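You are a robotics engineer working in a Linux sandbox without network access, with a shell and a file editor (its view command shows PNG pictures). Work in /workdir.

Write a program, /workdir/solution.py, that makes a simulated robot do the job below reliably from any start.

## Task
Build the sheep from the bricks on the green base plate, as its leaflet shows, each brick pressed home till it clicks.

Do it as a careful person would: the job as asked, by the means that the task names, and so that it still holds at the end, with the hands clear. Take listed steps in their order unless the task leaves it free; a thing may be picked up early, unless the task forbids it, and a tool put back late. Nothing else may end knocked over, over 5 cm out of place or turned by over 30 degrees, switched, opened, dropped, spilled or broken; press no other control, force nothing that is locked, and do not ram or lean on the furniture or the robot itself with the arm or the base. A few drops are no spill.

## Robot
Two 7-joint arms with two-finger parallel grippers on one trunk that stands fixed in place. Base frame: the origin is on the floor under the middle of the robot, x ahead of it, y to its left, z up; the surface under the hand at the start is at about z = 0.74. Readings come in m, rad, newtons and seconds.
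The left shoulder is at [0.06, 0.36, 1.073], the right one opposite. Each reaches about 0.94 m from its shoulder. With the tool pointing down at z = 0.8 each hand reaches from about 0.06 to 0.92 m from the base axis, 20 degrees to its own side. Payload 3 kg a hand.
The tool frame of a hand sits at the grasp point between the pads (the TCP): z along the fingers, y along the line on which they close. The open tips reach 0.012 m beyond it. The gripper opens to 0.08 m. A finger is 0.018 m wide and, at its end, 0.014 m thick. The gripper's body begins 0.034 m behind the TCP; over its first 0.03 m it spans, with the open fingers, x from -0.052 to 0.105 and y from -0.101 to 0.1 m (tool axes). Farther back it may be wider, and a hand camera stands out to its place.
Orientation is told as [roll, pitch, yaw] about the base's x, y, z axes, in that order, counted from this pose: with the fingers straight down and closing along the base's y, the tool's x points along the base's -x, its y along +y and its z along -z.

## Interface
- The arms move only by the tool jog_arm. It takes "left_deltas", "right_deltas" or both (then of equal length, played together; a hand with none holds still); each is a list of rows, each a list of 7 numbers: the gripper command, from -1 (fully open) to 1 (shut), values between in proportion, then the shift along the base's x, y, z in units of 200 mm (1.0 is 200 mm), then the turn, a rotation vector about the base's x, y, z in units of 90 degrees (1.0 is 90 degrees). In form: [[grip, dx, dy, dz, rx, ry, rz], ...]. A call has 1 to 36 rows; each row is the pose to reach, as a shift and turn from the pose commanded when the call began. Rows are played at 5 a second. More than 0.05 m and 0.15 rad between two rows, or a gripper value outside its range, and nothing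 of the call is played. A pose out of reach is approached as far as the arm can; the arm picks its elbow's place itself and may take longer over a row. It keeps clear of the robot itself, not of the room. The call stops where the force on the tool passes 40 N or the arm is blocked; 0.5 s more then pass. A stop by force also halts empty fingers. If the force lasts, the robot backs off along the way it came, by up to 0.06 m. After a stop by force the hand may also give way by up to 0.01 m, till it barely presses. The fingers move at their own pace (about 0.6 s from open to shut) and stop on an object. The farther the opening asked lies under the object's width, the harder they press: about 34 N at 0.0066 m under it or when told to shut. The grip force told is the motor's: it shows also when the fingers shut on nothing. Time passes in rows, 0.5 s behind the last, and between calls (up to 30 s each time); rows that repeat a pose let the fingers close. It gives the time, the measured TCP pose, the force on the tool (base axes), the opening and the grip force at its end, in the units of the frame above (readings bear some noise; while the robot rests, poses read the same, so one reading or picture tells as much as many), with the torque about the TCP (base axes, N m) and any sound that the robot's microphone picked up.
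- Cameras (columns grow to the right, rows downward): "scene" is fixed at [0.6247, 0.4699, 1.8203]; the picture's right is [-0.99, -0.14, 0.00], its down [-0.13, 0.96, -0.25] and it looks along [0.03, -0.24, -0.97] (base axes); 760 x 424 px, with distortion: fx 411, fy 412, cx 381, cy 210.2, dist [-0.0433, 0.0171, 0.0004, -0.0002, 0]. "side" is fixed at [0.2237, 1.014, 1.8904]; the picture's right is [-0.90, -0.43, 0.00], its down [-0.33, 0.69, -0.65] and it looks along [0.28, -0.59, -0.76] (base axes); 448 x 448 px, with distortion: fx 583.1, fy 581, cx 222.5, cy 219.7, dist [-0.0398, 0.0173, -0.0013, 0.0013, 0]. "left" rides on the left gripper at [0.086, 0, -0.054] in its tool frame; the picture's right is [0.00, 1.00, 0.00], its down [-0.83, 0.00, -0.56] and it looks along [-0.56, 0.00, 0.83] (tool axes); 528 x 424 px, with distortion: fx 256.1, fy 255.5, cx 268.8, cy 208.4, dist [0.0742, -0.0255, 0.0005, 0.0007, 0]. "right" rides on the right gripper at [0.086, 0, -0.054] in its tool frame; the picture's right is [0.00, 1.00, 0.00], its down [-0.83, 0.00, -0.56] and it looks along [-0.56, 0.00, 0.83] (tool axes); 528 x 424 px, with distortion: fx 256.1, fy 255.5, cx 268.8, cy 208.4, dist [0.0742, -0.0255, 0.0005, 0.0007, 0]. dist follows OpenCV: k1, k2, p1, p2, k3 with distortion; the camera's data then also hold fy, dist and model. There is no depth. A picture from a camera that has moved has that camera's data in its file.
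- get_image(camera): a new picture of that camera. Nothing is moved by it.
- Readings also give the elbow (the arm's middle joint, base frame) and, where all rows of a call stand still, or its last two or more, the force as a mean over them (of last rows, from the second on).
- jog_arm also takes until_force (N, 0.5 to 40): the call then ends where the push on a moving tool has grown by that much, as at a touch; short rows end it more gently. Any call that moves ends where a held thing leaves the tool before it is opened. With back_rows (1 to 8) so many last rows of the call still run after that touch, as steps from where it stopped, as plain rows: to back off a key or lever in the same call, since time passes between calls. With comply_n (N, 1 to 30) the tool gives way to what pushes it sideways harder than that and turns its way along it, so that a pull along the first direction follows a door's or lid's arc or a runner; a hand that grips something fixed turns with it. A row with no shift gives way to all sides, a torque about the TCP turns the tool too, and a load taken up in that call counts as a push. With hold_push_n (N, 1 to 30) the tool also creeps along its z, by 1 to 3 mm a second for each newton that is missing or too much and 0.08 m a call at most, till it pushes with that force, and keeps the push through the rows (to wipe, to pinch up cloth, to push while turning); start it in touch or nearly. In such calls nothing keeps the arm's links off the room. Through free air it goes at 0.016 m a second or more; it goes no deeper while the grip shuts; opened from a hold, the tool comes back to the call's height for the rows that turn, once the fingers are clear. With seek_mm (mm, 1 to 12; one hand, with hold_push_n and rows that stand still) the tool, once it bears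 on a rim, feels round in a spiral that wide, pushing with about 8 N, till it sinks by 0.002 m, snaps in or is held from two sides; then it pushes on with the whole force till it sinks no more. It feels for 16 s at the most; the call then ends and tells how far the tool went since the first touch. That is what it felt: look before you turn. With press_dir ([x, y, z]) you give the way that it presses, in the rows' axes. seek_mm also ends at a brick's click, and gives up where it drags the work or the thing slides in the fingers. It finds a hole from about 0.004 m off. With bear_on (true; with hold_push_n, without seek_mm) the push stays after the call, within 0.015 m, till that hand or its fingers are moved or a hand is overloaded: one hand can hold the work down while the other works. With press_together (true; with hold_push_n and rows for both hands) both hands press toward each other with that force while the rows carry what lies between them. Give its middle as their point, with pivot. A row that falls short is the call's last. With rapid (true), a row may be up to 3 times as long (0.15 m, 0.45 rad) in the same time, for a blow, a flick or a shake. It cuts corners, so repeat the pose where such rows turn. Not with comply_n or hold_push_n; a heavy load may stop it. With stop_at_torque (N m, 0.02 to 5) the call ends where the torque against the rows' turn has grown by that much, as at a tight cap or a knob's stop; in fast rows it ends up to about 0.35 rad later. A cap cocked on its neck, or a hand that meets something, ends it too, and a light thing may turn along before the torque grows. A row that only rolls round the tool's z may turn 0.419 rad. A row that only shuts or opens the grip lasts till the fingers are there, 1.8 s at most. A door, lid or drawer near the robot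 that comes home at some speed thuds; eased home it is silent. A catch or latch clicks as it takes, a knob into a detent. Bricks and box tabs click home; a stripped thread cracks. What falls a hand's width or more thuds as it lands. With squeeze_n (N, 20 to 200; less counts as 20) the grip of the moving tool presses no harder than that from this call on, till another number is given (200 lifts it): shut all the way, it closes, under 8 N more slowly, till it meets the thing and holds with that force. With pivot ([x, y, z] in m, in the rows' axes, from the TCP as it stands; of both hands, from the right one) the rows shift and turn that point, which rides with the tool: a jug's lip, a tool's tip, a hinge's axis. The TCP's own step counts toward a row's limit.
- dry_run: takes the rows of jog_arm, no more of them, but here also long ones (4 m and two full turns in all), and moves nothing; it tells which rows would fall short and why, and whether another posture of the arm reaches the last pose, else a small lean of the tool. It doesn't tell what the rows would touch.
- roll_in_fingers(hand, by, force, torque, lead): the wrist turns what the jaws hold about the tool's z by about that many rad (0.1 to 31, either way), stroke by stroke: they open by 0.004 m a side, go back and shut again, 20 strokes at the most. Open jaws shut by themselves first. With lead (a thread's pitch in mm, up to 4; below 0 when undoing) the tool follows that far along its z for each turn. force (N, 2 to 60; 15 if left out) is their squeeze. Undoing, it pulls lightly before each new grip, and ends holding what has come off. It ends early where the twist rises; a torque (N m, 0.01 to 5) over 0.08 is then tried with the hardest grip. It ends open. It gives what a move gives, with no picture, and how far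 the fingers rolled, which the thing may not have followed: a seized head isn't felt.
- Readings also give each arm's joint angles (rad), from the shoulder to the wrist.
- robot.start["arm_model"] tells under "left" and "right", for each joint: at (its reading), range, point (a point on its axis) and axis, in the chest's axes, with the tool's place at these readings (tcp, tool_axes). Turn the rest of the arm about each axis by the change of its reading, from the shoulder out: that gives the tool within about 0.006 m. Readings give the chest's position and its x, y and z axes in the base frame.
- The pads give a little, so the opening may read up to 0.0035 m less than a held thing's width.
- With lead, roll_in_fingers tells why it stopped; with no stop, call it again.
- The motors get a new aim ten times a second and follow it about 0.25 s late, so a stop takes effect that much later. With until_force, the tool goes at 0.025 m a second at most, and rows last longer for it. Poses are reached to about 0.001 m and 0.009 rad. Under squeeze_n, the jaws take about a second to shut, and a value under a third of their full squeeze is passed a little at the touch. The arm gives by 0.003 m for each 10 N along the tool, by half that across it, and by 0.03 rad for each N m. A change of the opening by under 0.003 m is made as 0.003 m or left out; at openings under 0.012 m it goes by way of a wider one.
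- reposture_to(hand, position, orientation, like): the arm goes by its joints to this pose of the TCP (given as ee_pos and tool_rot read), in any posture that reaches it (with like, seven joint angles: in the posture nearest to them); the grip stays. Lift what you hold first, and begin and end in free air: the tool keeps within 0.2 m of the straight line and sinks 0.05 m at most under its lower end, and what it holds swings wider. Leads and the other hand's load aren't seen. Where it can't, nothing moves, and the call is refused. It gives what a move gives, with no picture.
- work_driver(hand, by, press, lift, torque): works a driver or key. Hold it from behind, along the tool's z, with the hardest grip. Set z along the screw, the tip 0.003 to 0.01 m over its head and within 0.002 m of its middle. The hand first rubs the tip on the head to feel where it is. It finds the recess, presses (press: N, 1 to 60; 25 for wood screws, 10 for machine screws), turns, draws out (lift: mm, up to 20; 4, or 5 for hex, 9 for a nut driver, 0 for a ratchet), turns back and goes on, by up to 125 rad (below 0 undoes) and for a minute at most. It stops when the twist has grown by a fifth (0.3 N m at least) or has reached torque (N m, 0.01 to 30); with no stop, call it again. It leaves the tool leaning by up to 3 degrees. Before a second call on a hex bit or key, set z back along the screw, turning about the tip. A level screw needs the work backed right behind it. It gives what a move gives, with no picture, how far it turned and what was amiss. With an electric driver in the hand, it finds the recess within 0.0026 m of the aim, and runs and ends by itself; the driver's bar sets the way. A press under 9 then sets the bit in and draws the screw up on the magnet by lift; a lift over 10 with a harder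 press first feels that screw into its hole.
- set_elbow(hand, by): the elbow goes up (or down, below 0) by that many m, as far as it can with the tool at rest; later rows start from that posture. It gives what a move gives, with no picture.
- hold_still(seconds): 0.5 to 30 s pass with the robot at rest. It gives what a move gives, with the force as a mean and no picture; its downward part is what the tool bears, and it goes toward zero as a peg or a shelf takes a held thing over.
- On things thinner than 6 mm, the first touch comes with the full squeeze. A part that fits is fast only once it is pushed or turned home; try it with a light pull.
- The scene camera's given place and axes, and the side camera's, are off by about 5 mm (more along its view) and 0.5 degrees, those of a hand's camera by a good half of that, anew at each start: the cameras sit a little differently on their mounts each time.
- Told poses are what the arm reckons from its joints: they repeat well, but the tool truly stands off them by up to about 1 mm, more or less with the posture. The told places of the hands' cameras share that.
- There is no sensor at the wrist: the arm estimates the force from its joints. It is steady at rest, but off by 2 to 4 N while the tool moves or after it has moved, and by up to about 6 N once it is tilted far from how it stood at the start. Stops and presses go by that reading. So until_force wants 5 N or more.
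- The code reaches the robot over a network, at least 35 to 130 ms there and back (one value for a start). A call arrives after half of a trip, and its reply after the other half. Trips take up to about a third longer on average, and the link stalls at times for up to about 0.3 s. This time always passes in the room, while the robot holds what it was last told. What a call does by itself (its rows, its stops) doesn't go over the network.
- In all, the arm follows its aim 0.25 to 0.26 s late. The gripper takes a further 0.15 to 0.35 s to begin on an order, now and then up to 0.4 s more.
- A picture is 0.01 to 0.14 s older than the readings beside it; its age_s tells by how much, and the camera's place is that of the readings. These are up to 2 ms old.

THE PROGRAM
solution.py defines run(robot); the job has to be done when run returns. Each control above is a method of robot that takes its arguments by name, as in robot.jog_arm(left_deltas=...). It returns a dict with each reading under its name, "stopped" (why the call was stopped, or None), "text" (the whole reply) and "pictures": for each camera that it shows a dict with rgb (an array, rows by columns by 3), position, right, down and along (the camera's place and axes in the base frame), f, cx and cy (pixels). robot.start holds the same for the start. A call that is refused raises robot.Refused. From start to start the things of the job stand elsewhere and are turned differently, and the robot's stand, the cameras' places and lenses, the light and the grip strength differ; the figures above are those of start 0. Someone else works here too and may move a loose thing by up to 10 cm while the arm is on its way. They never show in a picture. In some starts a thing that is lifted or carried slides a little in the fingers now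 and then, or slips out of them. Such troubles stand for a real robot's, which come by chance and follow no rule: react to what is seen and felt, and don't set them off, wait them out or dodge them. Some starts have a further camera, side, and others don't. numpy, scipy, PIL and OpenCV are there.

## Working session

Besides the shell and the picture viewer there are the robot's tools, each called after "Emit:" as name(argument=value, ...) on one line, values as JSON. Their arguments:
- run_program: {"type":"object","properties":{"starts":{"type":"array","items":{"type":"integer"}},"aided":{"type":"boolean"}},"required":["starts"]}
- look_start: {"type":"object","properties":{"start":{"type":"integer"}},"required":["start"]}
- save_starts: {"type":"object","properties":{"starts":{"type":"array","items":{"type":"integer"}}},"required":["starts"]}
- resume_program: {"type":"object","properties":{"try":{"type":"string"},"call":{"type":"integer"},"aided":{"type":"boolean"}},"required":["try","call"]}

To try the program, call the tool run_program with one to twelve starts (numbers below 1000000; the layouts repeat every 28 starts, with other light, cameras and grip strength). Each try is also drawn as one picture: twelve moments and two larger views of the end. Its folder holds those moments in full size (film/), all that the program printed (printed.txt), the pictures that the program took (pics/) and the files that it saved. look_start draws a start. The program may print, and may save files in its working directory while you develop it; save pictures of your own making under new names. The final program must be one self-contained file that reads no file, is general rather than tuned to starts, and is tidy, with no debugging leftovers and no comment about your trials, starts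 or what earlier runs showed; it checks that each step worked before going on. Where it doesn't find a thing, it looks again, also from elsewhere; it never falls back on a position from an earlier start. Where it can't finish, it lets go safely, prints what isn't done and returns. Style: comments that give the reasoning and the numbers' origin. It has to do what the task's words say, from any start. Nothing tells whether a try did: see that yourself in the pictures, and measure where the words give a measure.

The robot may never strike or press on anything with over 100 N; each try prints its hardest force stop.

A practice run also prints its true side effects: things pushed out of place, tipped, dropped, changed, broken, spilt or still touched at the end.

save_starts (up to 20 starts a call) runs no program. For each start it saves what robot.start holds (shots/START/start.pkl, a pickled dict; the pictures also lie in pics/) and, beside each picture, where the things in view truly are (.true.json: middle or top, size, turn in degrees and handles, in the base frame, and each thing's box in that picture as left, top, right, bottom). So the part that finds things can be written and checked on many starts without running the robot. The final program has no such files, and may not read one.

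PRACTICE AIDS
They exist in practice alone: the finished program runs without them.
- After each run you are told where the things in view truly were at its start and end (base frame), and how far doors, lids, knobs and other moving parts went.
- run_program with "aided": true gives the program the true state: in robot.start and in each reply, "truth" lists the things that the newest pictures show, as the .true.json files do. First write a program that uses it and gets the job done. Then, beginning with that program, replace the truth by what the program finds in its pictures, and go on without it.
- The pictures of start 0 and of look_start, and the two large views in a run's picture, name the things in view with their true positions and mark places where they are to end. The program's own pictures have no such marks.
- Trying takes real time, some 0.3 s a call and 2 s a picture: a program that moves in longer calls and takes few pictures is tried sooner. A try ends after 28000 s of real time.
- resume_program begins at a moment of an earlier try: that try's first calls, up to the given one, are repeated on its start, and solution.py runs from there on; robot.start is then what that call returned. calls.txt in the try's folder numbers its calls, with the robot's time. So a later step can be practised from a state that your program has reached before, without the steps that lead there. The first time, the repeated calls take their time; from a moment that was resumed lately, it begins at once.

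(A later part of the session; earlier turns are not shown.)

```bash
cd /workdir && cat src/f_plan.py src/f_stray.py
```

```text
# ----------------------------------------------------------------------------
# Choosing grasps, places and ways
# ----------------------------------------------------------------------------

HOVER = 0.05        # a brick is looked at from this far above its grasp
ROOMY, TIGHT = 0.008, 0.0015  # the room wished for round the hand, and the least that will do
UTMOST = -0.005     # this much more than is comfortable, the arm can still stretch
DRAG = 0.06         # how far a brick is dragged at a time
LAYING_TILTS = np.radians([-25, 52])  # beyond these the hand's body meets the table before the tips


def tip_depth(tilt):
    """How far the lowest edge of the fingertips lies below the tool."""
    return TIP * np.cos(tilt) + 0.009 * abs(np.sin(tilt))


def grip_height(wall, tilt):
    """How high the tool stands over the foot of a wall that it grips. On a low one the
    tips go as deep as is safe; on a brick's they clear the studs beside its seat."""
    return (0.0009 if wall < 2 * LAYER else 0.0065) + tip_depth(tilt)


class Grasp:
    """A hand's pose round a brick, and how the brick will be held once the jaws shut.
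    A brick that looks the same when turned can be counted as lying turned so."""

    def __init__(self, hand, brick, pose, turn=0.0):
        self.hand, self.brick, self.pose = hand, brick, hand.unwound(pose)
        self.lying = brick.pose @ flat(0, 0, 0, turn)
        self.held = squared(brick.shape, inverse(tool_frame(pose)) @ self.lying)
        self.width = jaw_width(brick.shape, self.held)
        self.askew = np.linalg.norm(rotvec(tool_frame(pose) @ self.held @ inverse(self.lying))) > 0.1
        # Only the stretch of the brick that the fingers come down beside must fit between them.
        ahead, aside, _ = apply(inverse(flat(*pose[:4])) @ brick.pose, brick.shape.skin).T
        across = 2 * np.abs(aside[np.abs(ahead) < 0.025]).max()
        self.opening = round(min(across + JAW_ROOM, FULL_OPENING), 3)
        self.fits = across < self.opening - 0.005

    def possible(self, obstacles, margin, spare):
        """Whether the hand gets there, and can see the brick from above first."""
        hover = self.pose + HOVER * UP
        if not (self.fits and self.hand.reaches(self.pose, spare) and self.hand.reaches(hover, spare)):
            return False
        tool = tool_frame(self.pose)
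        hand = apply(tool, hand_points(self.opening))
        # Jaws that shut askew swing the brick round, which needs room as well.
        swung = apply(tool @ self.held, self.brick.shape.skin) + (0, 0, 0.001)
        eye = (tool_frame(hover) @ self.hand.mount)[:3, 3]
        sight = between(self.brick.place + (0, 0, 0.025), eye, 12)
        above = apply(tool_frame(hover), hand_points(FULL_OPENING))
        # A stray may touch things already, and was seen well from several sides.
        needed = [hand, above] if self.brick.stray else [hand, above, swung, sight]
        return not (self.brick.hull.lift_needed(apply(tool, HAND_BODY), 0.002)
                    or obstacles.lift_needed(np.vstack(needed), margin))


def seating_grips(step):
    """Ways to hold a brick, as poses of the hand in the plate's frame with it seated.

    The jaws shut across the sheep, where nothing is in their way, and right over
    the studs that take the push, so that it doesn't twist the brick.
    """
    x, y, z = step.studs_under(BUILT[SHEEP.index(step)].studs).mean(axis=0)
    if step.shape.form == "round":
        # Its seat is close under the sheep's flank, so the hand must lean away.
        return [np.array([x, y, z + grip_height(step.shape.height, tilt), yaw, tilt])
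                for yaw, tilt in np.radians([(45, -18), (60, -17), (78, -19)])]
    if step.aside.any() and step.shape.half.min() < 0.009:
        # The fingers are wider than this brick, and must stay off its neighbour.
        x += 0.003 * step.aside[0]
    return [np.array([x, y, z + grip_height(step.shape.height, 0), yaw, 0]) for yaw in (0, np.pi)]


def seating_poses(hand, table, plate, step):
    """The poses in which the hand can seat a brick, were the base plate to lie thus."""
    around, poses = Obstacles([], table.heights), []
    for grip in seating_grips(step):
        tool = plate @ tool_frame(grip)
        if (all(hand.reaches(pose_of(tool) + height * UP) for height in (0, 2 * HOVER))
                and not around.lift_needed(apply(tool, HAND_BODY), 0)):
            poses.append(pose_of(tool))
    return poses


def direct_grasps(hand, table, brick, step):
    """Grasps from which a brick can go straight onto its seat, the handiest first."""
    grasps = []
    for home in seating_poses(hand, table, table.plate, step):
        for turn in np.arange(0, 2 * np.pi - 0.1, step.shape.period):
            pose = pose_of(slid(brick.pose, 0, 0, turn) @ inverse(table.plate @ step.seat) @ tool_frame(home))
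            twists = [hand.polar(each)[3] for each in (hand.pose, pose, home)]
            grasps.append((np.abs(np.diff(twists)).sum(), Grasp(hand, brick, pose, turn)))
    return [grasp for _, grasp in sorted(grasps, key=lambda pair: pair[0])]


def righting_tilt(held):
    """The hand's tilt at which a held brick has its studs up. One held by its studs
    can't be righted, only toppled, which any strong tilt does."""
    if abs(held[1, 2]) > 0.5:
        return np.pi / 2
    return wrap(np.arctan2(held[0, 2], -held[2, 2]) - 0.5) + 0.5


def jaw_lines(brick):
    """The ways that level jaws can meet two opposite faces of a brick: the hand's
    yaw, the brick's axis between the pads, and how far the faces are from upright."""
    round_one = brick.shape.form == "round"
    normals = [(1 if round_one else round(np.sin(turn)), (np.cos(turn), np.sin(turn), 0))
               for turn in np.radians(np.arange(0, 180, 15 if round_one else 90))]
    for axis, normal in normals + [(2, (0, 0, 1))]:
        x, y, z = brick.pose[:3, :3] @ normal
        if abs(z) < 0.65:
            yield from ((np.arctan2(-x, y) + half_turn, axis, abs(z)) for half_turn in (0, np.pi))


def fetching_grasps(hands, brick):
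    """Any grasps that will do to move a brick, the plainest first. A tilt gains reach,
    and so do a grip on the near end and jaws set askew, in line with the arm. A brick
    that has fallen over is taken with the hand leaning against the way it must turn."""
    grasps = []
    tilts = np.radians([0, 15, 25, 35, 45, 52] + [-15, -25] * brick.stray)
    askews = np.radians([0, 16, -16, 35, -35] + [8, -8, 25, -25, 45, -45] * (not brick.stray))
    for (yaw, axis, slant), along in itertools.product(jaw_lines(brick), (0, -1, 1)):
        body, ahead = brick.shape.between_walls(axis).moved(brick.pose), np.array([np.cos(yaw), np.sin(yaw), 0])
        offset = np.ptp(body.corners @ ahead) / 2 - 0.009
        if along and offset < 0.005:
            continue
        x, y, _ = body.corners.mean(axis=0) + along * offset * ahead
        foot, top = body.heights_at(x, y)
        foot = max(foot, top - 0.03)
        for hand, tilt, askew, higher in itertools.product(hands, tilts, askews, [0] + [0.001, 0.005] * brick.stray):
            pose = np.array([x, y, foot + higher + grip_height(top - foot, tilt), yaw + askew, tilt])
            if higher < top - foot - 0.005 and hand.reaches(pose, UTMOST):
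                grasp = Grasp(hand, brick, pose)
                righting = righting_tilt(grasp.held)
                left_over = abs(righting - np.clip(righting, *LAYING_TILTS))
                # A brick is best rolled onto its long side, and a plate tipped over its end.
                if left_over > 1 and axis == (0 if brick.shape.thin else 1):
                    left_over += 0.3
                effort = (abs(tilt) + 3 * abs(askew) + 2 * slant + 10 * abs(along) * offset + 50 * higher
                          + 3 * left_over + 3 * (axis == 2)
                          + 0.8 * (brick.shape.form == "slope" and axis == 0) + 0.2 * hands.index(hand)
                          + 0.05 * abs(hand.polar(pose)[3] - hand.polar(hand.pose)[3]))
                grasps.append((effort, grasp))
    return [grasp for _, grasp in sorted(grasps, key=lambda pair: pair[0])]


def first_possible(grasps, obstacles):
    """The first of the grasps that has room and reach to spare, else the first that just does."""
    return next((grasp for margin, spare in ((ROOMY, 0), (TIGHT, 0), (TIGHT, UTMOST))
                 for grasp in grasps if grasp.possible(obstacles, margin, spare)), None)


def dragging_way(hands, brick, obstacles):
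    """For a brick that the jaws can't get round: a hand, its pose with the shut fingertips
    on the brick, and a shift that draws the brick nearer. None if there is no such way."""
    tilts, turns = np.radians([25, -25, 35, -35, 45]), np.radians([0, -12, 12, -25, 25, -40, 40])
    for near, veer, tilt, turn, hand in itertools.product((0, 0.5), np.radians([0, -35, 35]), tilts, turns, hands):
        bearing = hand.polar(np.array([*brick.place, 0, 0]))[1]
        inward = -np.array([np.cos(bearing + veer), np.sin(bearing + veer), 0])
        # Pressed near its front, it may trip; so its middle is tried first.
        x, y, _ = brick.place + near * inward * ((brick.hull.corners - brick.place) @ inward).max()
        pose = np.array([x, y, brick.hull.corners[:, 2].max() + tip_depth(tilt), bearing + np.pi * (tilt > 0) + turn, tilt])
        points = np.vstack([apply(tool_frame(pose), hand_points(0)), apply(brick.pose, brick.shape.skin) + (0, 0, 0.001)])
        if (hand.reaches(pose, UTMOST) and hand.reaches(pose + HOVER * UP, UTMOST)
                and not any(obstacles.lift_needed(points + way * inward, TIGHT) for way in np.arange(0, DRAG + 0.01, 0.01))):
            return hand, pose, np.array([*(DRAG * inward), 0, 0])
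    return None


def laying_pose(hand, spot, yaw):
    """The hand's pose for letting its brick go over a spot, as low as both can get and
    with the brick as nearly upright; and the brick's pose then."""
    righting = righting_tilt(hand.held)
    tilt = np.clip(righting, *LAYING_TILTS)
    if righting > tilt + 0.5 and (righting < np.radians(130) or hand.load.shape.thin):
        # The hand leans on till the brick will fall upright, though it must then drop it a
        # little. One that is too far over for that goes onto its side, if it can stand so.
        tilt = min(righting - 0.5, np.radians(80))
    tool = tool_frame([0, 0, 0, yaw, tilt])
    brick = Brick(hand.load.kind, tool @ hand.held)
    lowest = min(brick.hull.corners[:, 2].min(), apply(tool, hand_points(FULL_OPENING))[:, 2].min() - 0.0008)
    pose = np.array([*(spot - brick.place)[:2], TABLE - lowest, yaw, tilt])
    return pose, Brick(brick.kind, tool_frame(pose) @ hand.held)


def resting_place(hand, builder, table):
    """A spot and the hand's yaw for laying its brick down, if possible so that the
    builder can take it from there to its seat."""
    step, obstacles = hand.load, table.obstacles()
    later = table.obstacles(SHEEP.index(step))
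    opened = hand_points(round(min(hand.opening + 2 * JAW_ROOM, FULL_OPENING), 3))
    spots, room = table.free_spots()
    # A brick that is let go leaning falls over and needs room for that.
    room = room - np.linalg.norm(step.shape.half) - 0.02 * laying_pose(hand, spots[0], 0)[1].stray
    effort = np.linalg.norm(spots - hand.pose[:3], axis=1) - 5 * np.minimum(room, 0.04)
    makeshift = None
    for spot in spots[[index for index in np.argsort(effort) if room[index] > 0.015]]:
        upright = builder.from_polar(builder.polar(np.array([*spot, 0, 0])) * (1, 1, 1, 0, 0))
        if not builder.reaches(upright + HOVER * UP, 0.02) and makeshift:
            continue
        for yaw in hand.pose[3] + np.radians(sorted(range(-150, 181, 30), key=abs)):
            pose, laid = laying_pose(hand, spot, yaw)
            if (hand.reaches(pose, 0.02) and hand.reaches(pose + HOVER * UP, 0.02)
                    and not obstacles.lift_needed(apply(tool_frame(pose + 0.0005 * UP), opened), ROOMY)):
                good = laid.stray or any(grasp.possible(later, ROOMY, 0.02)
                                         for grasp in direct_grasps(builder, table, laid, step))
                if (good or not makeshift) and route(hand, table, pose + HOVER * UP) is not None:
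                    makeshift = spot, yaw
                    if good:
                        return spot, yaw
    if not makeshift:
        raise Snag(f"there is no room to lay the {step.name} down")
    return makeshift


def vantage(hand, table, spot, distance, yaws=None, tilt=np.radians(25)):
    """A pose from which the hand's camera looks down on a spot, or as nearly as it can."""
    obstacles, bearing = table.obstacles(), hand.polar(np.array([*spot, 0, 0]))[1]
    outward = np.array([np.cos(bearing), np.sin(bearing), 0])
    for short, farther, yaw in itertools.product(
            (0, 0.05, -0.05, 0.1, 0.15, 0.2, 0.3), (1, 1.3, 1.6), yaws or bearing + np.radians([0, -90, 90])):
        pose = np.array([0, 0, 0, yaw, tilt])
        camera = tool_frame(pose) @ hand.mount
        pose[:3] = spot - short * outward - camera[:3, 3] - distance * farther * camera[:3, 2]
        if hand.reaches(pose, 0.015) and not obstacles.lift_needed(apply(tool_frame(pose), hand.points()), 0.02):
            return pose
    raise Snag("there is no place to look from")


def route(hand, table, goal):
    """Poses over everything from above the hand to above the goal. The arm draws in,
    swings round its shoulder and reaches out again, which keeps it within its range
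    and off the cards at the back. Gives the way that stays lowest, or None."""
    obstacles, points = table.obstacles(), hand.points()
    ends = np.array([hand.polar(hand.aim), hand.polar(goal)])
    inner, best = ends[ends[:, 0].argmin()], None
    # A brick is carried low, so that it can't fall far.
    level = ends[:, 2].min() if hand.load else ends[:, 2].max()
    for radius, tilt in [inner[[0, 4]], *((r, inner[4]) for r in (0.7, 0.6, 0.5) if r < inner[0]), (0.42, 0), (0.55, 0)]:
        corners = np.array([ends[0], *([radius, end[1], level, np.clip(end[3], -2.6, 2.6), tilt] for end in ends), ends[1]])
        way = [corners[0]]
        for a, b in zip(corners, corners[1:]):
            r, bearing, z, twist, lean = np.abs(b - a)
            count = max(np.hypot(r, bearing * radius) / 0.04, z / 0.028, np.hypot(bearing + twist, lean) / 0.12)
            way += list(between(a, b, count)) if count > 0.01 else []
        way = np.array([hand.from_polar(polar) for polar in way[:-1] + [corners[-1]]])
        needed = []
        for pose in way:
            placed = apply(tool_frame(pose), points)
            # 35 mm clear a loose brick, also one that hasn't been seen.
            needed.append(pose[2] + max(obstacles.lift_needed(placed, 0.012), TABLE + 0.035 - placed[:, 2].min()))
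        # Each height is reached a row early and kept a row longer, by ramps that a row can climb.
        apart = np.abs(np.subtract.outer(*[range(len(way))] * 2))
        way[:, 2] = (needed - 0.028 * np.maximum(apart - 1, 0)).max(axis=1)
        if all(hand.reaches(pose, UTMOST) for pose in way[1:]) and (not best or max(needed) < best[0] - 0.03):
            best = max(needed), way
            if best[0] < ends[:, 2].max() + 0.03:
                break


# ----------------------------------------------------------------------------
# Finding a brick that has fallen, however it lies
# ----------------------------------------------------------------------------


def evidence(view, table, colours, colour):
    """A picture marked up to 1 where it shows a colour that nothing known accounts for,
    and -1 where it shows the table or the base plate."""
    family = next(family for family in FAMILIES if colour in family)
    things = [(brick.kind[0], brick.hull) for brick in table.bricks]
    things += zip((step.kind[0] for step in SHEEP), table.sheep(table.built)[1:])
    covered = {each: silhouette(view, [solid.corners for its, solid in things if its == each], 3) for each in family}
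    unknown = ~np.any(list(covered.values()), axis=0)
    # Glare and shade mix black and white up, so either may stand for the other a little.
    marks = 0.5 * (colours.masks[colour] & ~covered[colour]) + 0.5 * unknown * np.any(
        [colours.masks[each] for each in family], axis=0)
    pixels = np.argwhere(marks)
    if len(pixels):
        # Whatever stands tall is a card, not a brick; so is the 25 mm strip at its foot.
        cells = cells_of(view.on_level(pixels[:, ::-1], TABLE))
        marks[tuple(pixels.T)] *= ~grown(table.heights > TABLE + LOW_THING, 5)[cells]
    return (marks * grown(grown(marks > 0, -1), 1) - (colours.table | colours.masks["green"])).astype(np.float32)


def strange_spots(view, table, kind):
    """Where a picture shows something unaccounted for that could be a brick of a kind."""
    colours, size = table.colours(view, []), np.sort(SHAPES[kind[1]].size)
    count, labels = cv2.connectedComponents((evidence(view, table, colours, kind[0]) > 0).astype(np.uint8))
    for blob in (labels == k for k in range(1, count)):
        spot = view.on_level(middle_of(blob), TABLE + 0.02)[0]
        area = blob.sum() * (np.linalg.norm(spot - view.eye) / view.focal[0]) ** 2
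        if (0.4 * size[0] * size[1] < area < 3 * size[1] * size[2] and colours.masks[kind[0]][blob].mean() > 0.3
                and grown(table.top, 8)[cells_of(spot)]):
            yield spot


def marks_at(view, marks, points):
    """What a marked picture reads at points in space; 0 beyond its border."""
    pixels = view.project(points).astype(np.float32)
    return cv2.remap(marks, pixels.reshape(len(pixels), -1, 2), None, cv2.INTER_LINEAR).reshape(pixels.shape[:-1])


def patches(corners, count):
    """A convex body's surface cut into about so many patches: their middles, and
    their normals scaled by their shares of the whole."""
    hull, middles, normals = ConvexHull(corners), [], []
    for (a, b, c), plane in zip(corners[hull.simplices], hull.equations):
        share = np.linalg.norm(np.cross(b - a, c - a)) / 2 / hull.area
        # Multiples of these two numbers fill a square evenly; it is folded into a triangle.
        spread = (0.33 + np.arange(np.ceil(share * count))[:, None] * (0.75488, 0.56984)) % 1
        spread = np.where(spread.sum(axis=1, keepdims=True) > 1, 1 - spread, spread)
        middles += list(a + spread @ (b - a, c - a))
        normals += [plane[:3] * share / len(spread)] * len(spread)
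    return np.array(middles), np.array(normals)


def climbed(poses, merit, shifts):
    """Move each of many poses to where it has more merit, by ever smaller random steps.
    Gives the poses and their merits."""
    random, best = np.random.default_rng(0), merit(poses)
    for shift in shifts:
        trials = poses.copy()
        trials[:, :3, 3] += random.normal(0, shift, (len(poses), 3))
        turns = Rotation.from_rotvec(random.normal(0, shift / 0.03, (len(poses), 3)))
        trials[:, :3, :3] = turns.as_matrix() @ poses[:, :3, :3]
        merits = merit(trials)
        poses, best = np.where((merits > best)[:, None, None], trials, poses), np.maximum(merits, best)
    return poses, best


def fallen_brick(views, table, kind, spot):
    """The brick that views from several sides show near a spot, or None.

    Its outlines tell where it is and how its walls stand. Which way its studs point
    is then told by its edges.
    """
    shape, solids = SHAPES[kind[1]], table.obstacles().solids
    coloured = [(view, table.colours(view, [])) for view in views]
    marked = [(view, evidence(view, table, colours, kind[0])) for view, colours in coloured]
    soft, softer = ([(view, cv2.GaussianBlur(marks, (0, 0), blur)) for view, marks in marked] for blur in (2, 6))
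    grid = steps_within(0.08, 0.005)
    places = np.stack(np.meshgrid(spot[0] + grid, spot[1] + grid, TABLE + np.arange(0.005, 0.16, 0.005)), axis=-1)
    votes = sum(marks_at(view, marks, places) for view, marks in softer)
    middle = places.reshape(-1, 3)[votes.argmax()]
    # From here on, poses are those of the middle of the brick's body.
    model = shape.model.moved(frame((0, 0, -shape.height / 2)))
    skin, normals = patches(shape.hull.corners - (0, 0, shape.height / 2), 400)
    near = [solid for solid in solids if solid.depth(middle) > -0.07]

    def merit(poses):
        """The marks within each pose's outlines; a perfect match gives about 1."""
        turns = poses[:, :3, :3].transpose(0, 2, 1)
        points, gain = skin @ turns + poses[:, None, :3, 3], 0
        for view, marks in soft:
            facing = np.abs(normals @ turns @ (view.eye - middle)) / np.linalg.norm(view.eye - middle)
            gain += 2 * (facing * marks_at(view, marks, points)).sum(axis=1) / len(views)
        some = points[:, ::3]
        sunk = np.max([TABLE - some[..., 2], *(solid.depth(some) - STUD_HEIGHT for solid in near)], axis=(0, 2))
        return gain - 30 * sunk.clip(0)

    def best_fit(guesses):
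        """Fit each different guess to the edges. The best has found the most of them
        beyond those that would be met by chance."""
        fits, tried = [], []
        for pose in guesses:
            turns = [inverse(other) @ pose for other in tried]
            if any(turn[2, 2] > 0.97 and abs(wrap(yaw_of(turn), shape.period)) < 0.25 for turn in turns):
                continue
            tried.append(pose)
            for reaches in ((6, 5, 4, 3), (3, 2, 1.5, 1)):
                pose, quality = fit_in_space(views, model, pose, [0.004] * 3 + [0.15] * 3, near, reaches=reaches)
            count = sum(len(view.edges_of(model, pose, near)) for view in views)
            fits.append(((quality - 0.3) * count, quality, pose))
        fallen_brick.all = [(round(f[0]), round(f[1], 2), round(float(merit(f[2][None])[0]), 2), f[2] @ frame((0, 0, -shape.height / 2))) for f in fits]  #DEV
        return max(fits, key=lambda fit: fit[0])[1:]

    sides = [frame(turn=turn) for turn in Rotation.create_group("O").as_rotvec()]
    starts = np.array([flat(*middle, yaw) @ side for side in sides for yaw in np.radians([0, 22, 45, 67])])
    poses, merits = climbed(starts, merit, np.geomspace(0.008, 0.0005, 150))
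    trace('votes', round(float(votes.max()), 2), middle.round(3), 'merit', merits.max().round(2))  #DEV
    _, pose = best_fit(poses[np.argsort(-merits)[:30]])
    size = np.ptp(model.solids[0].corners, axis=0)
    quality, pose = best_fit([pose @ side for side in sides if np.allclose(np.abs(side[:3, :3] @ size), size, atol=0.005)])
    trace('fallen', round(quality, 2), merit(pose[None]).round(2))  #DEV
    brick = Brick(kind, pose @ frame((0, 0, -shape.height / 2)), 0)
    shown = any(colours.prevails(kind[0], brick.outline(view)) for view, colours in coloured)
    # Plain walls have few edges to show; outlines that match well make up for that.
    match = merit(pose[None])[0]
    return brick if shown and match > 0.1 and quality + 0.1 * match > GOOD_FIT + 0.04 else None


def sits_on(brick, seat):
    """Whether a brick lies on its seat, near enough for a push to bring it home."""
    off = inverse(seat) @ brick.pose
    return (np.abs(off[:3, 3]) < (0.002, 0.002, 0.006)).all() and off[2, 2] > 0.98 and abs(wrap(yaw_of(off), brick.shape.period)) < 0.1
```

```bash
cd /workdir && cat src/g_job.py
```

```text
# ----------------------------------------------------------------------------
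# The job
# ----------------------------------------------------------------------------

HIGH = TABLE + 0.31  # from here the fingertips pass over the cards, 0.27 m high
HARDEST = 32         # newtons for a press; the arm stops by itself at 40
TRIES = 12           # for each brick; righting a fallen one takes up to four of them
OVER_STUDS = 0.0054  # this far over its seat, a brick clears the studs but not a plate beside it
HOME = 0.0016        # a brick this near its seat is home; unclicked, it stands 2.7 mm higher or more


def resting_pose(hand):
    """High up at the hand's own side, out of the other's way."""
    return hand.from_polar([0.42, 0.55 * np.sign(hand.shoulder[1]), HIGH, 0, 0])


def search_offsets(grasps):
    """Where to try a brick, in the tool's x and y: at its seat as seen, and then all
    round. Studs catch it within 0.8 mm; the ring widens with each new grasp."""
    angles = np.pi * (grasps / 4 + np.array([0, 1, 0.5, 1.5]))
    return np.vstack([(0, 0), (0.0008 + 0.0004 * (grasps % 4)) * np.c_[np.cos(angles), np.sin(angles)]])


def check_hold(view, hand):
    """See that the brick still sits in the jaws as it was picked, or has merely slid
    straight up or down. The sight of it on the table was surer than one from so
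    aslant, so only such a slide is taken over from this picture."""
    shape = hand.load.shape
    # Counted about the grasp point, in the tool's axes.
    model = shape.model.moved(hand.held)
    edges = view.edges_of(model, view.tool)
    spread = [0.0015, 0.0004, 0.0006, 0.004, 0.012, 0.06 if shape.form == "round" else 0.004]
    slides = np.array([raised(view.tool, height) for height in np.arange(-0.011, 0.005, 0.0003)])
    swivels = np.array([view.tool @ frame((x, 0, z), (0, pitch, 0)) for x, z, pitch in itertools.product(
        steps_within(0.008, 0.0007), steps_within(0.008, 0.0007), steps_within(0.3, 0.03))])
    slide = best_pose(view, edges, slides)
    still, slid_down, swivelled = (fit_in_space([view], model, pose, spread)[1]
                                   for pose in (view.tool, slide, best_pose(view, edges, swivels)))
    trace('held', round(still, 2), 'slid', round(slid_down, 2), round(1000 * (slide - view.tool)[2, 3], 1), 'swivel', round(swivelled, 2), six(inverse(view.tool) @ best_pose(view, edges, swivels)))  #DEV
    if max(still, slid_down) < max(POOR_FIT, 0.75 * swivelled):
        raise Snag(f"the {hand.load.name} doesn't sit right in the fingers")
    # The camera's own error can feign a slide of 1 mm.
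    if slid_down > still + 0.05 and abs(slide[2, 3] - view.tool[2, 3]) > 0.0012:
        hand.held = inverse(view.tool) @ slide @ hand.held


class Job:
    def __init__(self, robot):
        # The hand that does the building comes first.
        self.hands = [Hand(robot, "left"), Hand(robot, "right")]
        self.active, self.table = self.hands[0], Table()
        self.fallen = None  # the Lost of a brick that has yet to be found and righted
        self.grasps = dict.fromkeys(SHEEP, 0)

    @property
    def builder(self):
        return self.hands[0]

    # -- Getting about -------------------------------------------------------

    def go(self, hand, goal):
        """Rise, cross over everything, and come down to a pose."""
        if hand.tangled:
            trace('untangle')  #DEV
            hand.untangle(resting_pose(hand))
        try:
            way = route(hand, self.table, goal)
            if way is None:
                raise OutOfReach(f"the {hand.side} arm has no way to get there")
            if way[0, 2] > hand.aim[2] + 0.001:
                hand.move(way[0], 0.02)
            hand.sweep(way[1:])
            if way[-1, 2] > goal[2] + 0.0001:
                hand.move(goal, 0.02)
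        except OutOfReach:
            hand.unreached.append(hand.unwound(goal))
            raise

    def rest(self, hand):
        if np.linalg.norm(resting_pose(hand)[:3] - hand.pose[:3]) > 0.01:
            self.go(hand, resting_pose(hand))

    def travel(self, hand, goal):
        self.rest(self.hands[1 - self.hands.index(hand)])
        self.active = hand
        self.go(hand, goal)

    # -- Looking round -------------------------------------------------------

    def look_from(self, hand, pose):
        self.travel(hand, pose)
        view = hand.look()
        self.table.absorb(view)
        trace_table(self.table)  #DEV
        return view

    def looker(self, spot, within):
        """The hand in use if the spot is within its range, else the nearer one."""
        if self.active.load or np.linalg.norm((spot - self.active.shoulder)[:2]) < within:
            return self.active
        return min(self.hands, key=lambda hand: np.linalg.norm(spot - hand.shoulder))

    def look_at(self, spot, distance):
        hand = self.looker(spot, 0.95)
        return self.look_from(hand, vantage(hand, self.table, np.array([*spot[:2], TABLE]), distance))

    def survey(self, nearer=0.0):
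        """Views of the whole table, by turns straight down and a little ahead."""
        for row, y in enumerate((-0.27, 0.66, 0.36, 0.06)):
            hand = min(self.hands, key=lambda hand: abs(y - hand.shoulder[1]))
            if hand is self.active or not self.active.load:
                for x, tilt in ((0.58, 0.6), (0.68, 0.26))[::1 if row % 2 else -1]:
                    yield self.look_from(hand, np.array([x - nearer, y * (1 - nearer), HIGH, 0, tilt]))

    def inspect(self, distance):
        """Look closer at each brick that was seen from farther off than this allows."""
        visited = []
        while far := [brick for brick in self.table.bricks if brick.distance > 1.35 * distance
                      and all(np.linalg.norm(brick.place - place) > 0.02 for place in visited)]:
            brick = max(far, key=lambda brick: brick.place[1])
            visited.append(brick.place)
            group = [other.place for other in far if np.linalg.norm(other.place - brick.place) < 0.7 * distance]
            self.look_at(np.mean(group, axis=0), distance)
            brick.doubtful = True

    def locate_plate(self):
        table = self.table
        if table.plate is not None:
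            for distance in (0.3, 0.4):
                if table.seek_plate(self.look_at(table.plate[:3, 3], distance)):
                    return
        if not any(table.seek_plate(view) for nearer in (0, 0.1) for view in self.survey(nearer)):
            raise Snag("the base plate can't be found")

    def loose(self, step):
        """The loose bricks of a step's kind; if none is known, it is looked for."""
        def known():
            return [brick for brick in self.table.bricks
                    if brick.kind == step.kind and not (brick.doubtful or brick.stray)]

        if not known():
            self.inspect(0.22)
        if not known():
            any(known() for nearer in (0.1, 0) for _ in self.survey(nearer))
        if not known():
            # It may have been taken for another.
            self.inspect(0.15)
        if not known():
            raise Lost(step, None)
        return sorted(known(), key=lambda brick: np.linalg.norm(brick.place - self.table.plate[:3, 3]))

    def prepare(self):
        list(self.survey())
        self.locate_plate()
        self.inspect(0.22)
        self.choose_heading()

    def choose_heading(self):
        """The bare plate can be taken either way round. The way is chosen that keeps the
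        last brick's awkward seat best within reach, also if the plate gets shifted."""
        table = self.table
        hand = min(self.hands, key=lambda hand: np.linalg.norm(table.plate[:3, 3] - hand.shoulder))

        def ease(plate):
            return sum(np.sqrt(len(seating_poses(hand, table, slid(plate, x, y, 0), SHEEP[-1])))
                       for x, y in itertools.product((-0.08, -0.03, 0, 0.03, 0.08), repeat=2))

        table.plate = max(table.plate, slid(table.plate, 0, 0, np.pi), key=ease)
        table.heading = yaw_of(table.plate)

    def choose_builder(self, step):
        """Of the hands that get to the seat, the nearer builds. Its camera is calibrated on the plate."""
        table = self.table
        self.hands.sort(key=lambda hand: (not seating_poses(hand, table, table.plate, step),
                                          np.linalg.norm(table.plate[:3, 3] - hand.shoulder)))
        hand, model = self.builder, BUILT[table.built]
        if not hand.levelled:
            height = model.studs[:, 2].max() + 0.068
            poses = [pose_of(table.plate @ tool_frame([0, 0, height, yaw, 0])) for yaw in (0, np.pi)]
            hand.asked_opening = FULL_OPENING
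            self.travel(hand, min(poses, key=lambda pose: abs(hand.polar(pose)[3])))
            view = hand.look()
            table.track_plate(view)
            before = hand.mount  #DEV
            hand.mount, hand.levelled = level_mount(view, hand.opening, model, table.plate), True
            trace('levelled', six(hand.mount @ inverse(before)))  #DEV

    # -- Picking up and laying down ------------------------------------------

    def among_others(self, brick):
        return self.table.obstacles(bricks=[other for other in self.table.bricks if other is not brick])

    def direct_grasp(self, brick, step):
        return first_possible(direct_grasps(self.builder, self.table, brick, step), self.among_others(brick))

    def fetching_grasp(self, brick, _step):
        return first_possible(fetching_grasps(self.hands, brick), self.among_others(brick))

    def hover(self, brick, step, choose):
        """Go over a brick and look at it from there, till the grasp that choose gives
        for it is right below the hand. Gives that grasp."""
        table, grasp = self.table, choose(brick, step)
        for _ in range(3):
            hand = grasp.hand
            trace('pick', step.name, hand.side, grasp.pose.round(3), 'opening', grasp.opening)  #DEV
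            hand.asked_opening = FULL_OPENING
            view = self.look_from(hand, grasp.pose + HOVER * UP)
            brick = next((new for new in table.bricks if new.kind == brick.kind and new.overlaps(brick)), brick)
            pose, quality = fit_on_table(view, brick.shape.model, brick.pose)
            trace('hover', round(quality, 2), brick in table.bricks)  #DEV
            if brick not in table.bricks or quality < GOOD_FIT:
                brick.doubtful = True
                raise Snag(f"the {step.name} isn't where it was")
            table.bricks.remove(brick)
            brick = Brick(brick.kind, pose, np.linalg.norm(brick.place - view.eye))
            table.bricks.append(brick)
            grasp = choose(brick, step)
            if not grasp:
                break
            if grasp.hand is hand and is_near(grasp.pose + HOVER * UP, hand.pose, 0.012, 0.2):
                return grasp
        raise Snag(f"no grasp will do for the {step.name}")

    def pick(self, grasp, step):
        """From above a grasp, go down and take its brick."""
        hand = grasp.hand
        hand.move(grasp.pose + 0.035 * UP)
        hand.set_opening(grasp.opening)
        self.table.bricks.remove(grasp.brick)
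        arrived = hand.lower(grasp.pose)
        if arrived:
            hand.set_opening(0)
        trace_hand(hand, 'shut')  #DEV
        # The pads give by about 1 mm. Jaws set askew may jam on the corners, which holds as well.
        if not (arrived and (hand.opening > EMPTY if grasp.askew else abs(hand.opening - grasp.width) < 0.004)):
            hand.let_go(grasp.opening)
            raise Lost(step, grasp.brick.place)
        hand.load, hand.held = step, squared(step.shape, inverse(hand.tool) @ grasp.lying)
        self.fallen = None

    def lay_down(self, hand):
        """Lay the held brick on a free spot, from where it can go onto its seat."""
        step = hand.load
        pose, laid = laying_pose(hand, *resting_place(hand, self.builder, self.table))
        trace('lay down', pose.round(3), 'stray' * bool(laid.stray))  #DEV
        self.travel(hand, pose + HOVER * UP)
        hand.move(pose + 0.02 * UP, 0.015)
        hand.lower(pose)
        trace_hand(hand, 'laid')  #DEV
        hand.let_go(hand.opening + 2 * JAW_ROOM)
        if laid.stray:
            raise Lost(step, laid.place)
        self.table.bricks.append(laid.stood_up())

    def shift(self, brick, step):
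        """Move a brick to a better place; tells whether it could be got at."""
        if not self.fetching_grasp(brick, step):
            return False
        self.pick(self.hover(brick, step, self.fetching_grasp), step)
        self.lay_down(self.active)
        return True

    def drag(self, brick):
        """Draw a brick into the open under the fingertips; tells whether there was a way."""
        way = dragging_way(self.hands, brick, self.among_others(brick))
        if not way:
            return False
        hand, pose, shift = way
        trace('drag', hand.side, pose.round(3), shift.round(3))  #DEV
        hand.asked_opening = 0
        self.travel(hand, pose + HOVER * UP)
        # 4 mm make 9 N; or else the tips' edge has sunk between the studs, and hooks them.
        hand.lower(pose - 0.004 * UP)
        trace_hand(hand, 'on it')  #DEV
        hand.move(hand.aim + shift, 0.005)
        trace_hand(hand, 'dragged')  #DEV
        hand.move(hand.aim + HOVER * UP, 0.01)
        hand.asked_opening, brick.doubtful = FULL_OPENING, True
        self.look_at(brick.place + shift[:3], 0.22)
        return True

    def make_room(self):
        """Move the bricks that the growing sheep would shut in, while they can be got at."""
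        table = self.table
        for brick in list(table.bricks):
            last = next((later for later in SHEEP[:table.built:-1] if later.kind == brick.kind), None)
            near = np.linalg.norm(brick.place - table.plate[:3, 3]) < 0.25
            if last and near and brick in table.bricks and not (brick.doubtful or brick.stray):
                grasps = direct_grasps(self.builder, table, brick, last)
                if not first_possible(grasps, table.obstacles(SHEEP.index(last), [])):
                    self.shift(brick, last)

    def take(self, step):
        """Get a brick for this step into the builder's hand. One that lies out of reach or
        hemmed in is first moved or dragged, or else its nearest neighbour is moved."""
        for _ in range(4):
            bricks = self.loose(step)
            for brick in bricks:
                if self.direct_grasp(brick, step):
                    return self.pick(self.hover(brick, step, self.direct_grasp), step)
            gaps = {other: np.linalg.norm(other.place - bricks[0].place) for other in self.table.bricks}
            near = sorted((other for other in gaps if gaps[other] < 0.12 and not other.stray), key=gaps.get)
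            uses = {later.kind: later for later in SHEEP[self.table.built:][::-1]}
            if not (any(self.shift(brick, step) for brick in bricks) or any(self.drag(brick) for brick in bricks)
                    or any(self.shift(brick, uses[brick.kind]) for brick in near if brick.kind in uses)):
                break
        # A fresh look may show it lying otherwise, or more room than was thought.
        bricks[0].distance = np.inf
        self.look_at(bricks[0].place, 0.16)
        raise Snag(f"the {step.name} can't be got at")

    # -- Building ------------------------------------------------------------

    def sight_seat(self, step):
        """From one picture, the builder's pose that would have its brick home."""
        hand = self.builder
        view = hand.look()
        check_hold(view, hand)
        self.table.track_plate(view)
        seat = self.table.plate @ step.seat
        trace('sight', six(inverse(seat) @ view.tool @ hand.held), truth_rel(step))  #DEV
        return hand.unwound(pose_bringing(hand.held, seat))

    def press(self, home, limit):
        """Press down from just over the studs till it clicks, or up to a force."""
        hand = self.builder
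        hand.sounds, unloaded = [], hand.force
        outward = np.array([*(home[:2] - hand.shoulder[:2]) / hand.polar(home)[0], 0, 0, 0])
        with contextlib.suppress(Stopped):
            hand.move(home + 0.002 * UP, 0.002)
            trace_hand(hand, 'touch', home)  #DEV
            for _ in range(10):
                force, height = hand.force - unloaded, hand.pose[2] - home[2]
                if force[2] > limit or (hand.sounds and height < 0.001) or height < -0.012:
                    break
                # The arm gives 0.4 mm a newton, and bulges outward as it does; so it is
                # drawn in by as much, and yields to what still pushes it sideways.
                depth = np.clip(0.0004 * (limit + 1 - force[2]), 0.001, 0.003)
                hand.move(hand.aim - depth * (UP + 0.3 * outward) + 0.0002 * np.array([*force[:2], 0, 0, 0]))
                trace_hand(hand, 'press', home)  #DEV
        # The push is eased off, but for a trace: a pull could pop a small brick off again.
        hand.move(hand.pose - 0.0003 * UP)
        trace_hand(hand, 'eased', home)  #DEV

    def caught(self, step):
        """Whether the studs hold the brick though it isn't home. Lifting it would then
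        lift the light base plate too; so it is only nudged, to see if the plate follows."""
        hand, table = self.builder, self.table
        start, model = hand.pose, BUILT[table.built]
        nudge = 0.004 * table.plate[:2, :3] @ (step.aside if step.aside.any() else (0, 1, 0))
        table.track_plate(hand.look())
        hand.move(start + (0, 0, 0.0015, 0, 0))
        hand.move(start + (*nudge, 0.0015, 0, 0), 0.002)
        view = hand.look()
        plate, _ = fit_on_table(view, model, table.plate, 0.006, 0.05, view.carried)
        followed = (plate @ step.seat - table.plate @ step.seat)[:2, 3] @ nudge / (nudge @ nudge)
        trace('caught', round(followed, 2), truth_rel(step))  #DEV
        table.plate = plate
        return followed > 0.5

    def push_on(self, step, home):
        """Push the held brick onto its studs; tells whether they have taken it."""
        hand = self.builder
        # Each stud takes about 2.8 N.
        for limit in (min(12 + 3 * len(step.studs_under(BUILT[self.table.built].studs)), HARDEST), HARDEST):
            self.press(home, limit)
            if hand.sounds:
                return True
            if not self.caught(step):
                return False
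            home = np.array([*hand.pose[:2], *home[2:]])
        return True

    def tamp(self, step):
        """Press a brick that sits on its seat home with the shut fingers; tells if it is."""
        hand, table = self.builder, self.table
        x, y, z = apply(step.seat, step.shape.model.studs.mean(axis=0))
        poses = [pose_of(table.plate @ tool_frame([x, y, z + STUD_HEIGHT + tip_depth(tilt), yaw, tilt]))
                 for yaw, tilt in (grip[3:] for grip in seating_grips(step))]
        home = hand.unwound(min(poses, key=lambda pose: (
            not hand.reaches(pose), abs(hand.polar(pose) - hand.polar(hand.pose))[3:].sum())))
        hand.asked_opening = 0
        self.travel(hand, home + 0.03 * UP)
        hand.set_opening(0)
        hand.lower(home + 0.007 * UP)
        self.press(home, HARDEST)
        done = "click" in hand.sounds or hand.pose[2] - home[2] < HOME
        trace('tamp', done, truth_rel(step))  #DEV
        hand.move(hand.aim + 0.04 * UP, 0.01)
        return done

    def seat(self, step):
        """Put the held brick on its seat, press it home and let go."""
        hand, table = self.builder, self.table
        top = BUILT[table.built].studs[:, 2].max() + STUD_HEIGHT
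        above = (max(top - step.seat[2, 3], STUD_HEIGHT) + 0.014) * UP
        self.travel(hand, pose_bringing(hand.held, table.plate @ step.seat) + above)
        home = self.sight_seat(step)
        # It passes its neighbour 2 mm off, and closes up only just over the studs. Where it
        # meets a wall there, it goes 0.5 mm too far, so that the wall lines the two up.
        aside = np.array([*(0.002 * table.plate[:3, :3] @ step.aside), 0, 0])
        snug = -aside / 4 * (step.shape.form != "round")
        hand.move(home + aside + above - 0.004 * UP)
        self.grasps[step] += 1
        for offset in search_offsets(self.grasps[step] - 1):
            hand.move(hand.aim + max(home[2] + 0.009 - hand.aim[2], 0) * UP, 0.005)
            hand.move(home + aside + 0.009 * UP, 0.005, until_force=12)
            home = self.sight_seat(step)
            aim = home + snug + (*apply(flat(0, 0, 0, home[3]), (*(hand.bias + offset), 0)), 0, 0)
            if aside.any():
                hand.move(aim + aside + OVER_STUDS * UP)
            hand.move(aim + OVER_STUDS * UP)
            trace_hand(hand, f'over {1000 * offset[0]:.1f},{1000 * offset[1]:.1f}', home)  #DEV
            if self.push_on(step, aim):
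                # What the camera misjudged here, it is likely to misjudge again.
                hand.bias = np.clip(hand.bias + 0.5 * offset, -0.001, 0.001)
                break
        else:
            raise Snag(f"the {step.name} won't go onto its studs")
        # A pop tells that a joint below has come open, which a push from above shuts again.
        clicked = set(hand.sounds) == {"click"} and hand.pose[2] - home[2] < HOME
        hand.let_go(hand.opening + JAW_ROOM)
        if not (clicked or self.tamp(step)):
            raise Lost(step, home[:3])
        self.confirm(step)

    def confirm(self, step):
        """Count a brick as built in, unless its seat is seen to be empty."""
        table, view = self.table, self.builder.look()
        brick = Brick(step.kind, table.plate @ step.seat)
        colours, outline = table.colours(view, []), grown(brick.outline(view), -2)
        empty = (outline & (colours.table | colours.masks["green"])).sum() / max(outline.sum(), 1)
        trace('confirm', round(empty, 2), truth_rel(step))  #DEV
        if empty > 0.3:
            raise Lost(step, brick.place)
        table.built += 1
        table.track_plate(view)

    # -- After a mishap ------------------------------------------------------

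    def look_round(self, step, spot):
        """The brick of a step as it lies near a spot, seen from all sides; or None."""
        table, hand, views = self.table, self.looker(spot, 0.7), []
        hand.asked_opening = FULL_OPENING
        spot = np.array([*spot[:2], TABLE + 0.02])
        yaws = yaw_of(table.plate) + np.arange(4) * np.pi / 2
        poses = [vantage(hand, table, spot, 0.25)]
        for yaw in sorted(yaws, key=lambda yaw: hand.polar(np.array([*spot, yaw, 0]))[3]):
            with contextlib.suppress(Snag):
                poses.append(vantage(hand, table, spot, 0.19, [yaw, yaw - 0.4, yaw + 0.4], 0))
        for pose in poses:
            self.travel(hand, pose)
            views.append(hand.look())
        return fallen_brick(views, table, step.kind, spot)

    def likely_spots(self, step, lost_at, before):
        """Where to look for a fallen brick: near where it was lost, then everywhere."""
        table, tried = self.table, []
        nearby = (self.look_at(lost_at, distance) for distance in (0.3, 0.42) if lost_at is not None)
        for view in itertools.chain(nearby, self.survey()):
            table.forget_surplus(before, step)
            spots = list(strange_spots(view, table, step.kind))
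            trace('strange', np.round(spots, 3).tolist(), 'lost at', lost_at)  #DEV
            if lost_at is not None:
                # From above, it doesn't show against the sheep.
                spots = sorted(spots, key=lambda spot: np.linalg.norm(spot - lost_at)) + [table.plate[:3, 3]]
            for spot in spots:
                if all(np.linalg.norm((spot - other)[:2]) > 0.04 for other in tried):
                    tried.append(spot)
                    yield spot

    def gather(self, before):
        """Find the fallen brick among those known before. If it sits on its seat, press it home; if it doesn't
        stand on the table, take it and lay it down, which brings it nearer to upright."""
        table, step = self.table, self.fallen.step
        for spot in self.likely_spots(step, self.fallen.spot, before):
            if brick := self.look_round(step, spot):
                break
        else:
            self.fallen = None
            raise Snag(f"no {step.name} can be found")
        self.fallen.spot = brick.place
        trace('found', step.name, 'stray', brick.stray, six(brick.pose), truth_near(brick))  #DEV
        if step is SHEEP[table.built] and sits_on(brick, table.plate @ step.seat) and self.tamp(step):
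            self.fallen = None
            return self.confirm(step)
        if not brick.stray:
            table.bricks = [other for other in table.bricks if not other.overlaps(brick)] + [brick.stood_up()]
            self.fallen = None
            return
        table.bricks.append(brick)
        if grasp := self.fetching_grasp(brick, step):
            trace('pick stray', grasp.hand.side, grasp.pose.round(3), 'opening', grasp.opening)  #DEV
            self.travel(grasp.hand, grasp.pose + HOVER * UP)
            self.pick(grasp, step)
            self.lay_down(grasp.hand)
        else:
            raise Snag(f"the fallen {step.name} can't be got at")

    def recover(self):
        """After a snag: see what has changed, lay down what is held, gather what has fallen."""
        table, hand = self.table, self.active
        before = table.bricks = [brick for brick in table.bricks if not brick.stray]
        if not (hand.load or self.fallen):
            self.look_at(hand.pose[:3], 0.3)
        if table.plate_moved or self.fallen or not hand.load:
            self.locate_plate()
        if hand.load:
            self.lay_down(hand)
        elif self.fallen:
            self.gather(before)

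    def persist(self, action, *arguments):
        """Do something, starting afresh after each snag."""
        for attempt in range(TRIES):
            try:
                if attempt:
                    self.recover()
                return action(*arguments)
            except Snag as snag:
                trace('SNAG', snag)  #DEV
                last = snag
                if isinstance(snag, Lost):
                    self.fallen = snag
        raise last

    def add(self, step):
        if self.table.built == SHEEP.index(step):
            trace('=====', self.table.built, step.name)  #DEV
            self.choose_builder(step)
            self.make_room()
            self.take(step)
            self.seat(step)

    def leave(self):
        """Let go of anything held, and take both hands away."""
        for hand in (self.active, *self.hands):
            with contextlib.suppress(Snag):
                if hand.load:
                    self.lay_down(hand)
            with contextlib.suppress(Snag):
                if hand.load:
                    # With no better place for it, it is set down where it is.
                    hand.lower(hand.pose - (apply(hand.tool, hand.points())[:, 2].min() - TABLE) * UP)
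                    hand.let_go(hand.opening + JAW_ROOM)
                self.rest(hand)


def run(robot):
    job = Job(robot)
    try:
        job.persist(job.prepare)
        for step in SHEEP:
            job.persist(job.add, step)
        print("The sheep is built.")
    except Snag as snag:
        print(f"Giving up: {snag}. Not built in:", ", ".join(step.name for step in SHEEP[job.table.built:]))
    job.leave()
```

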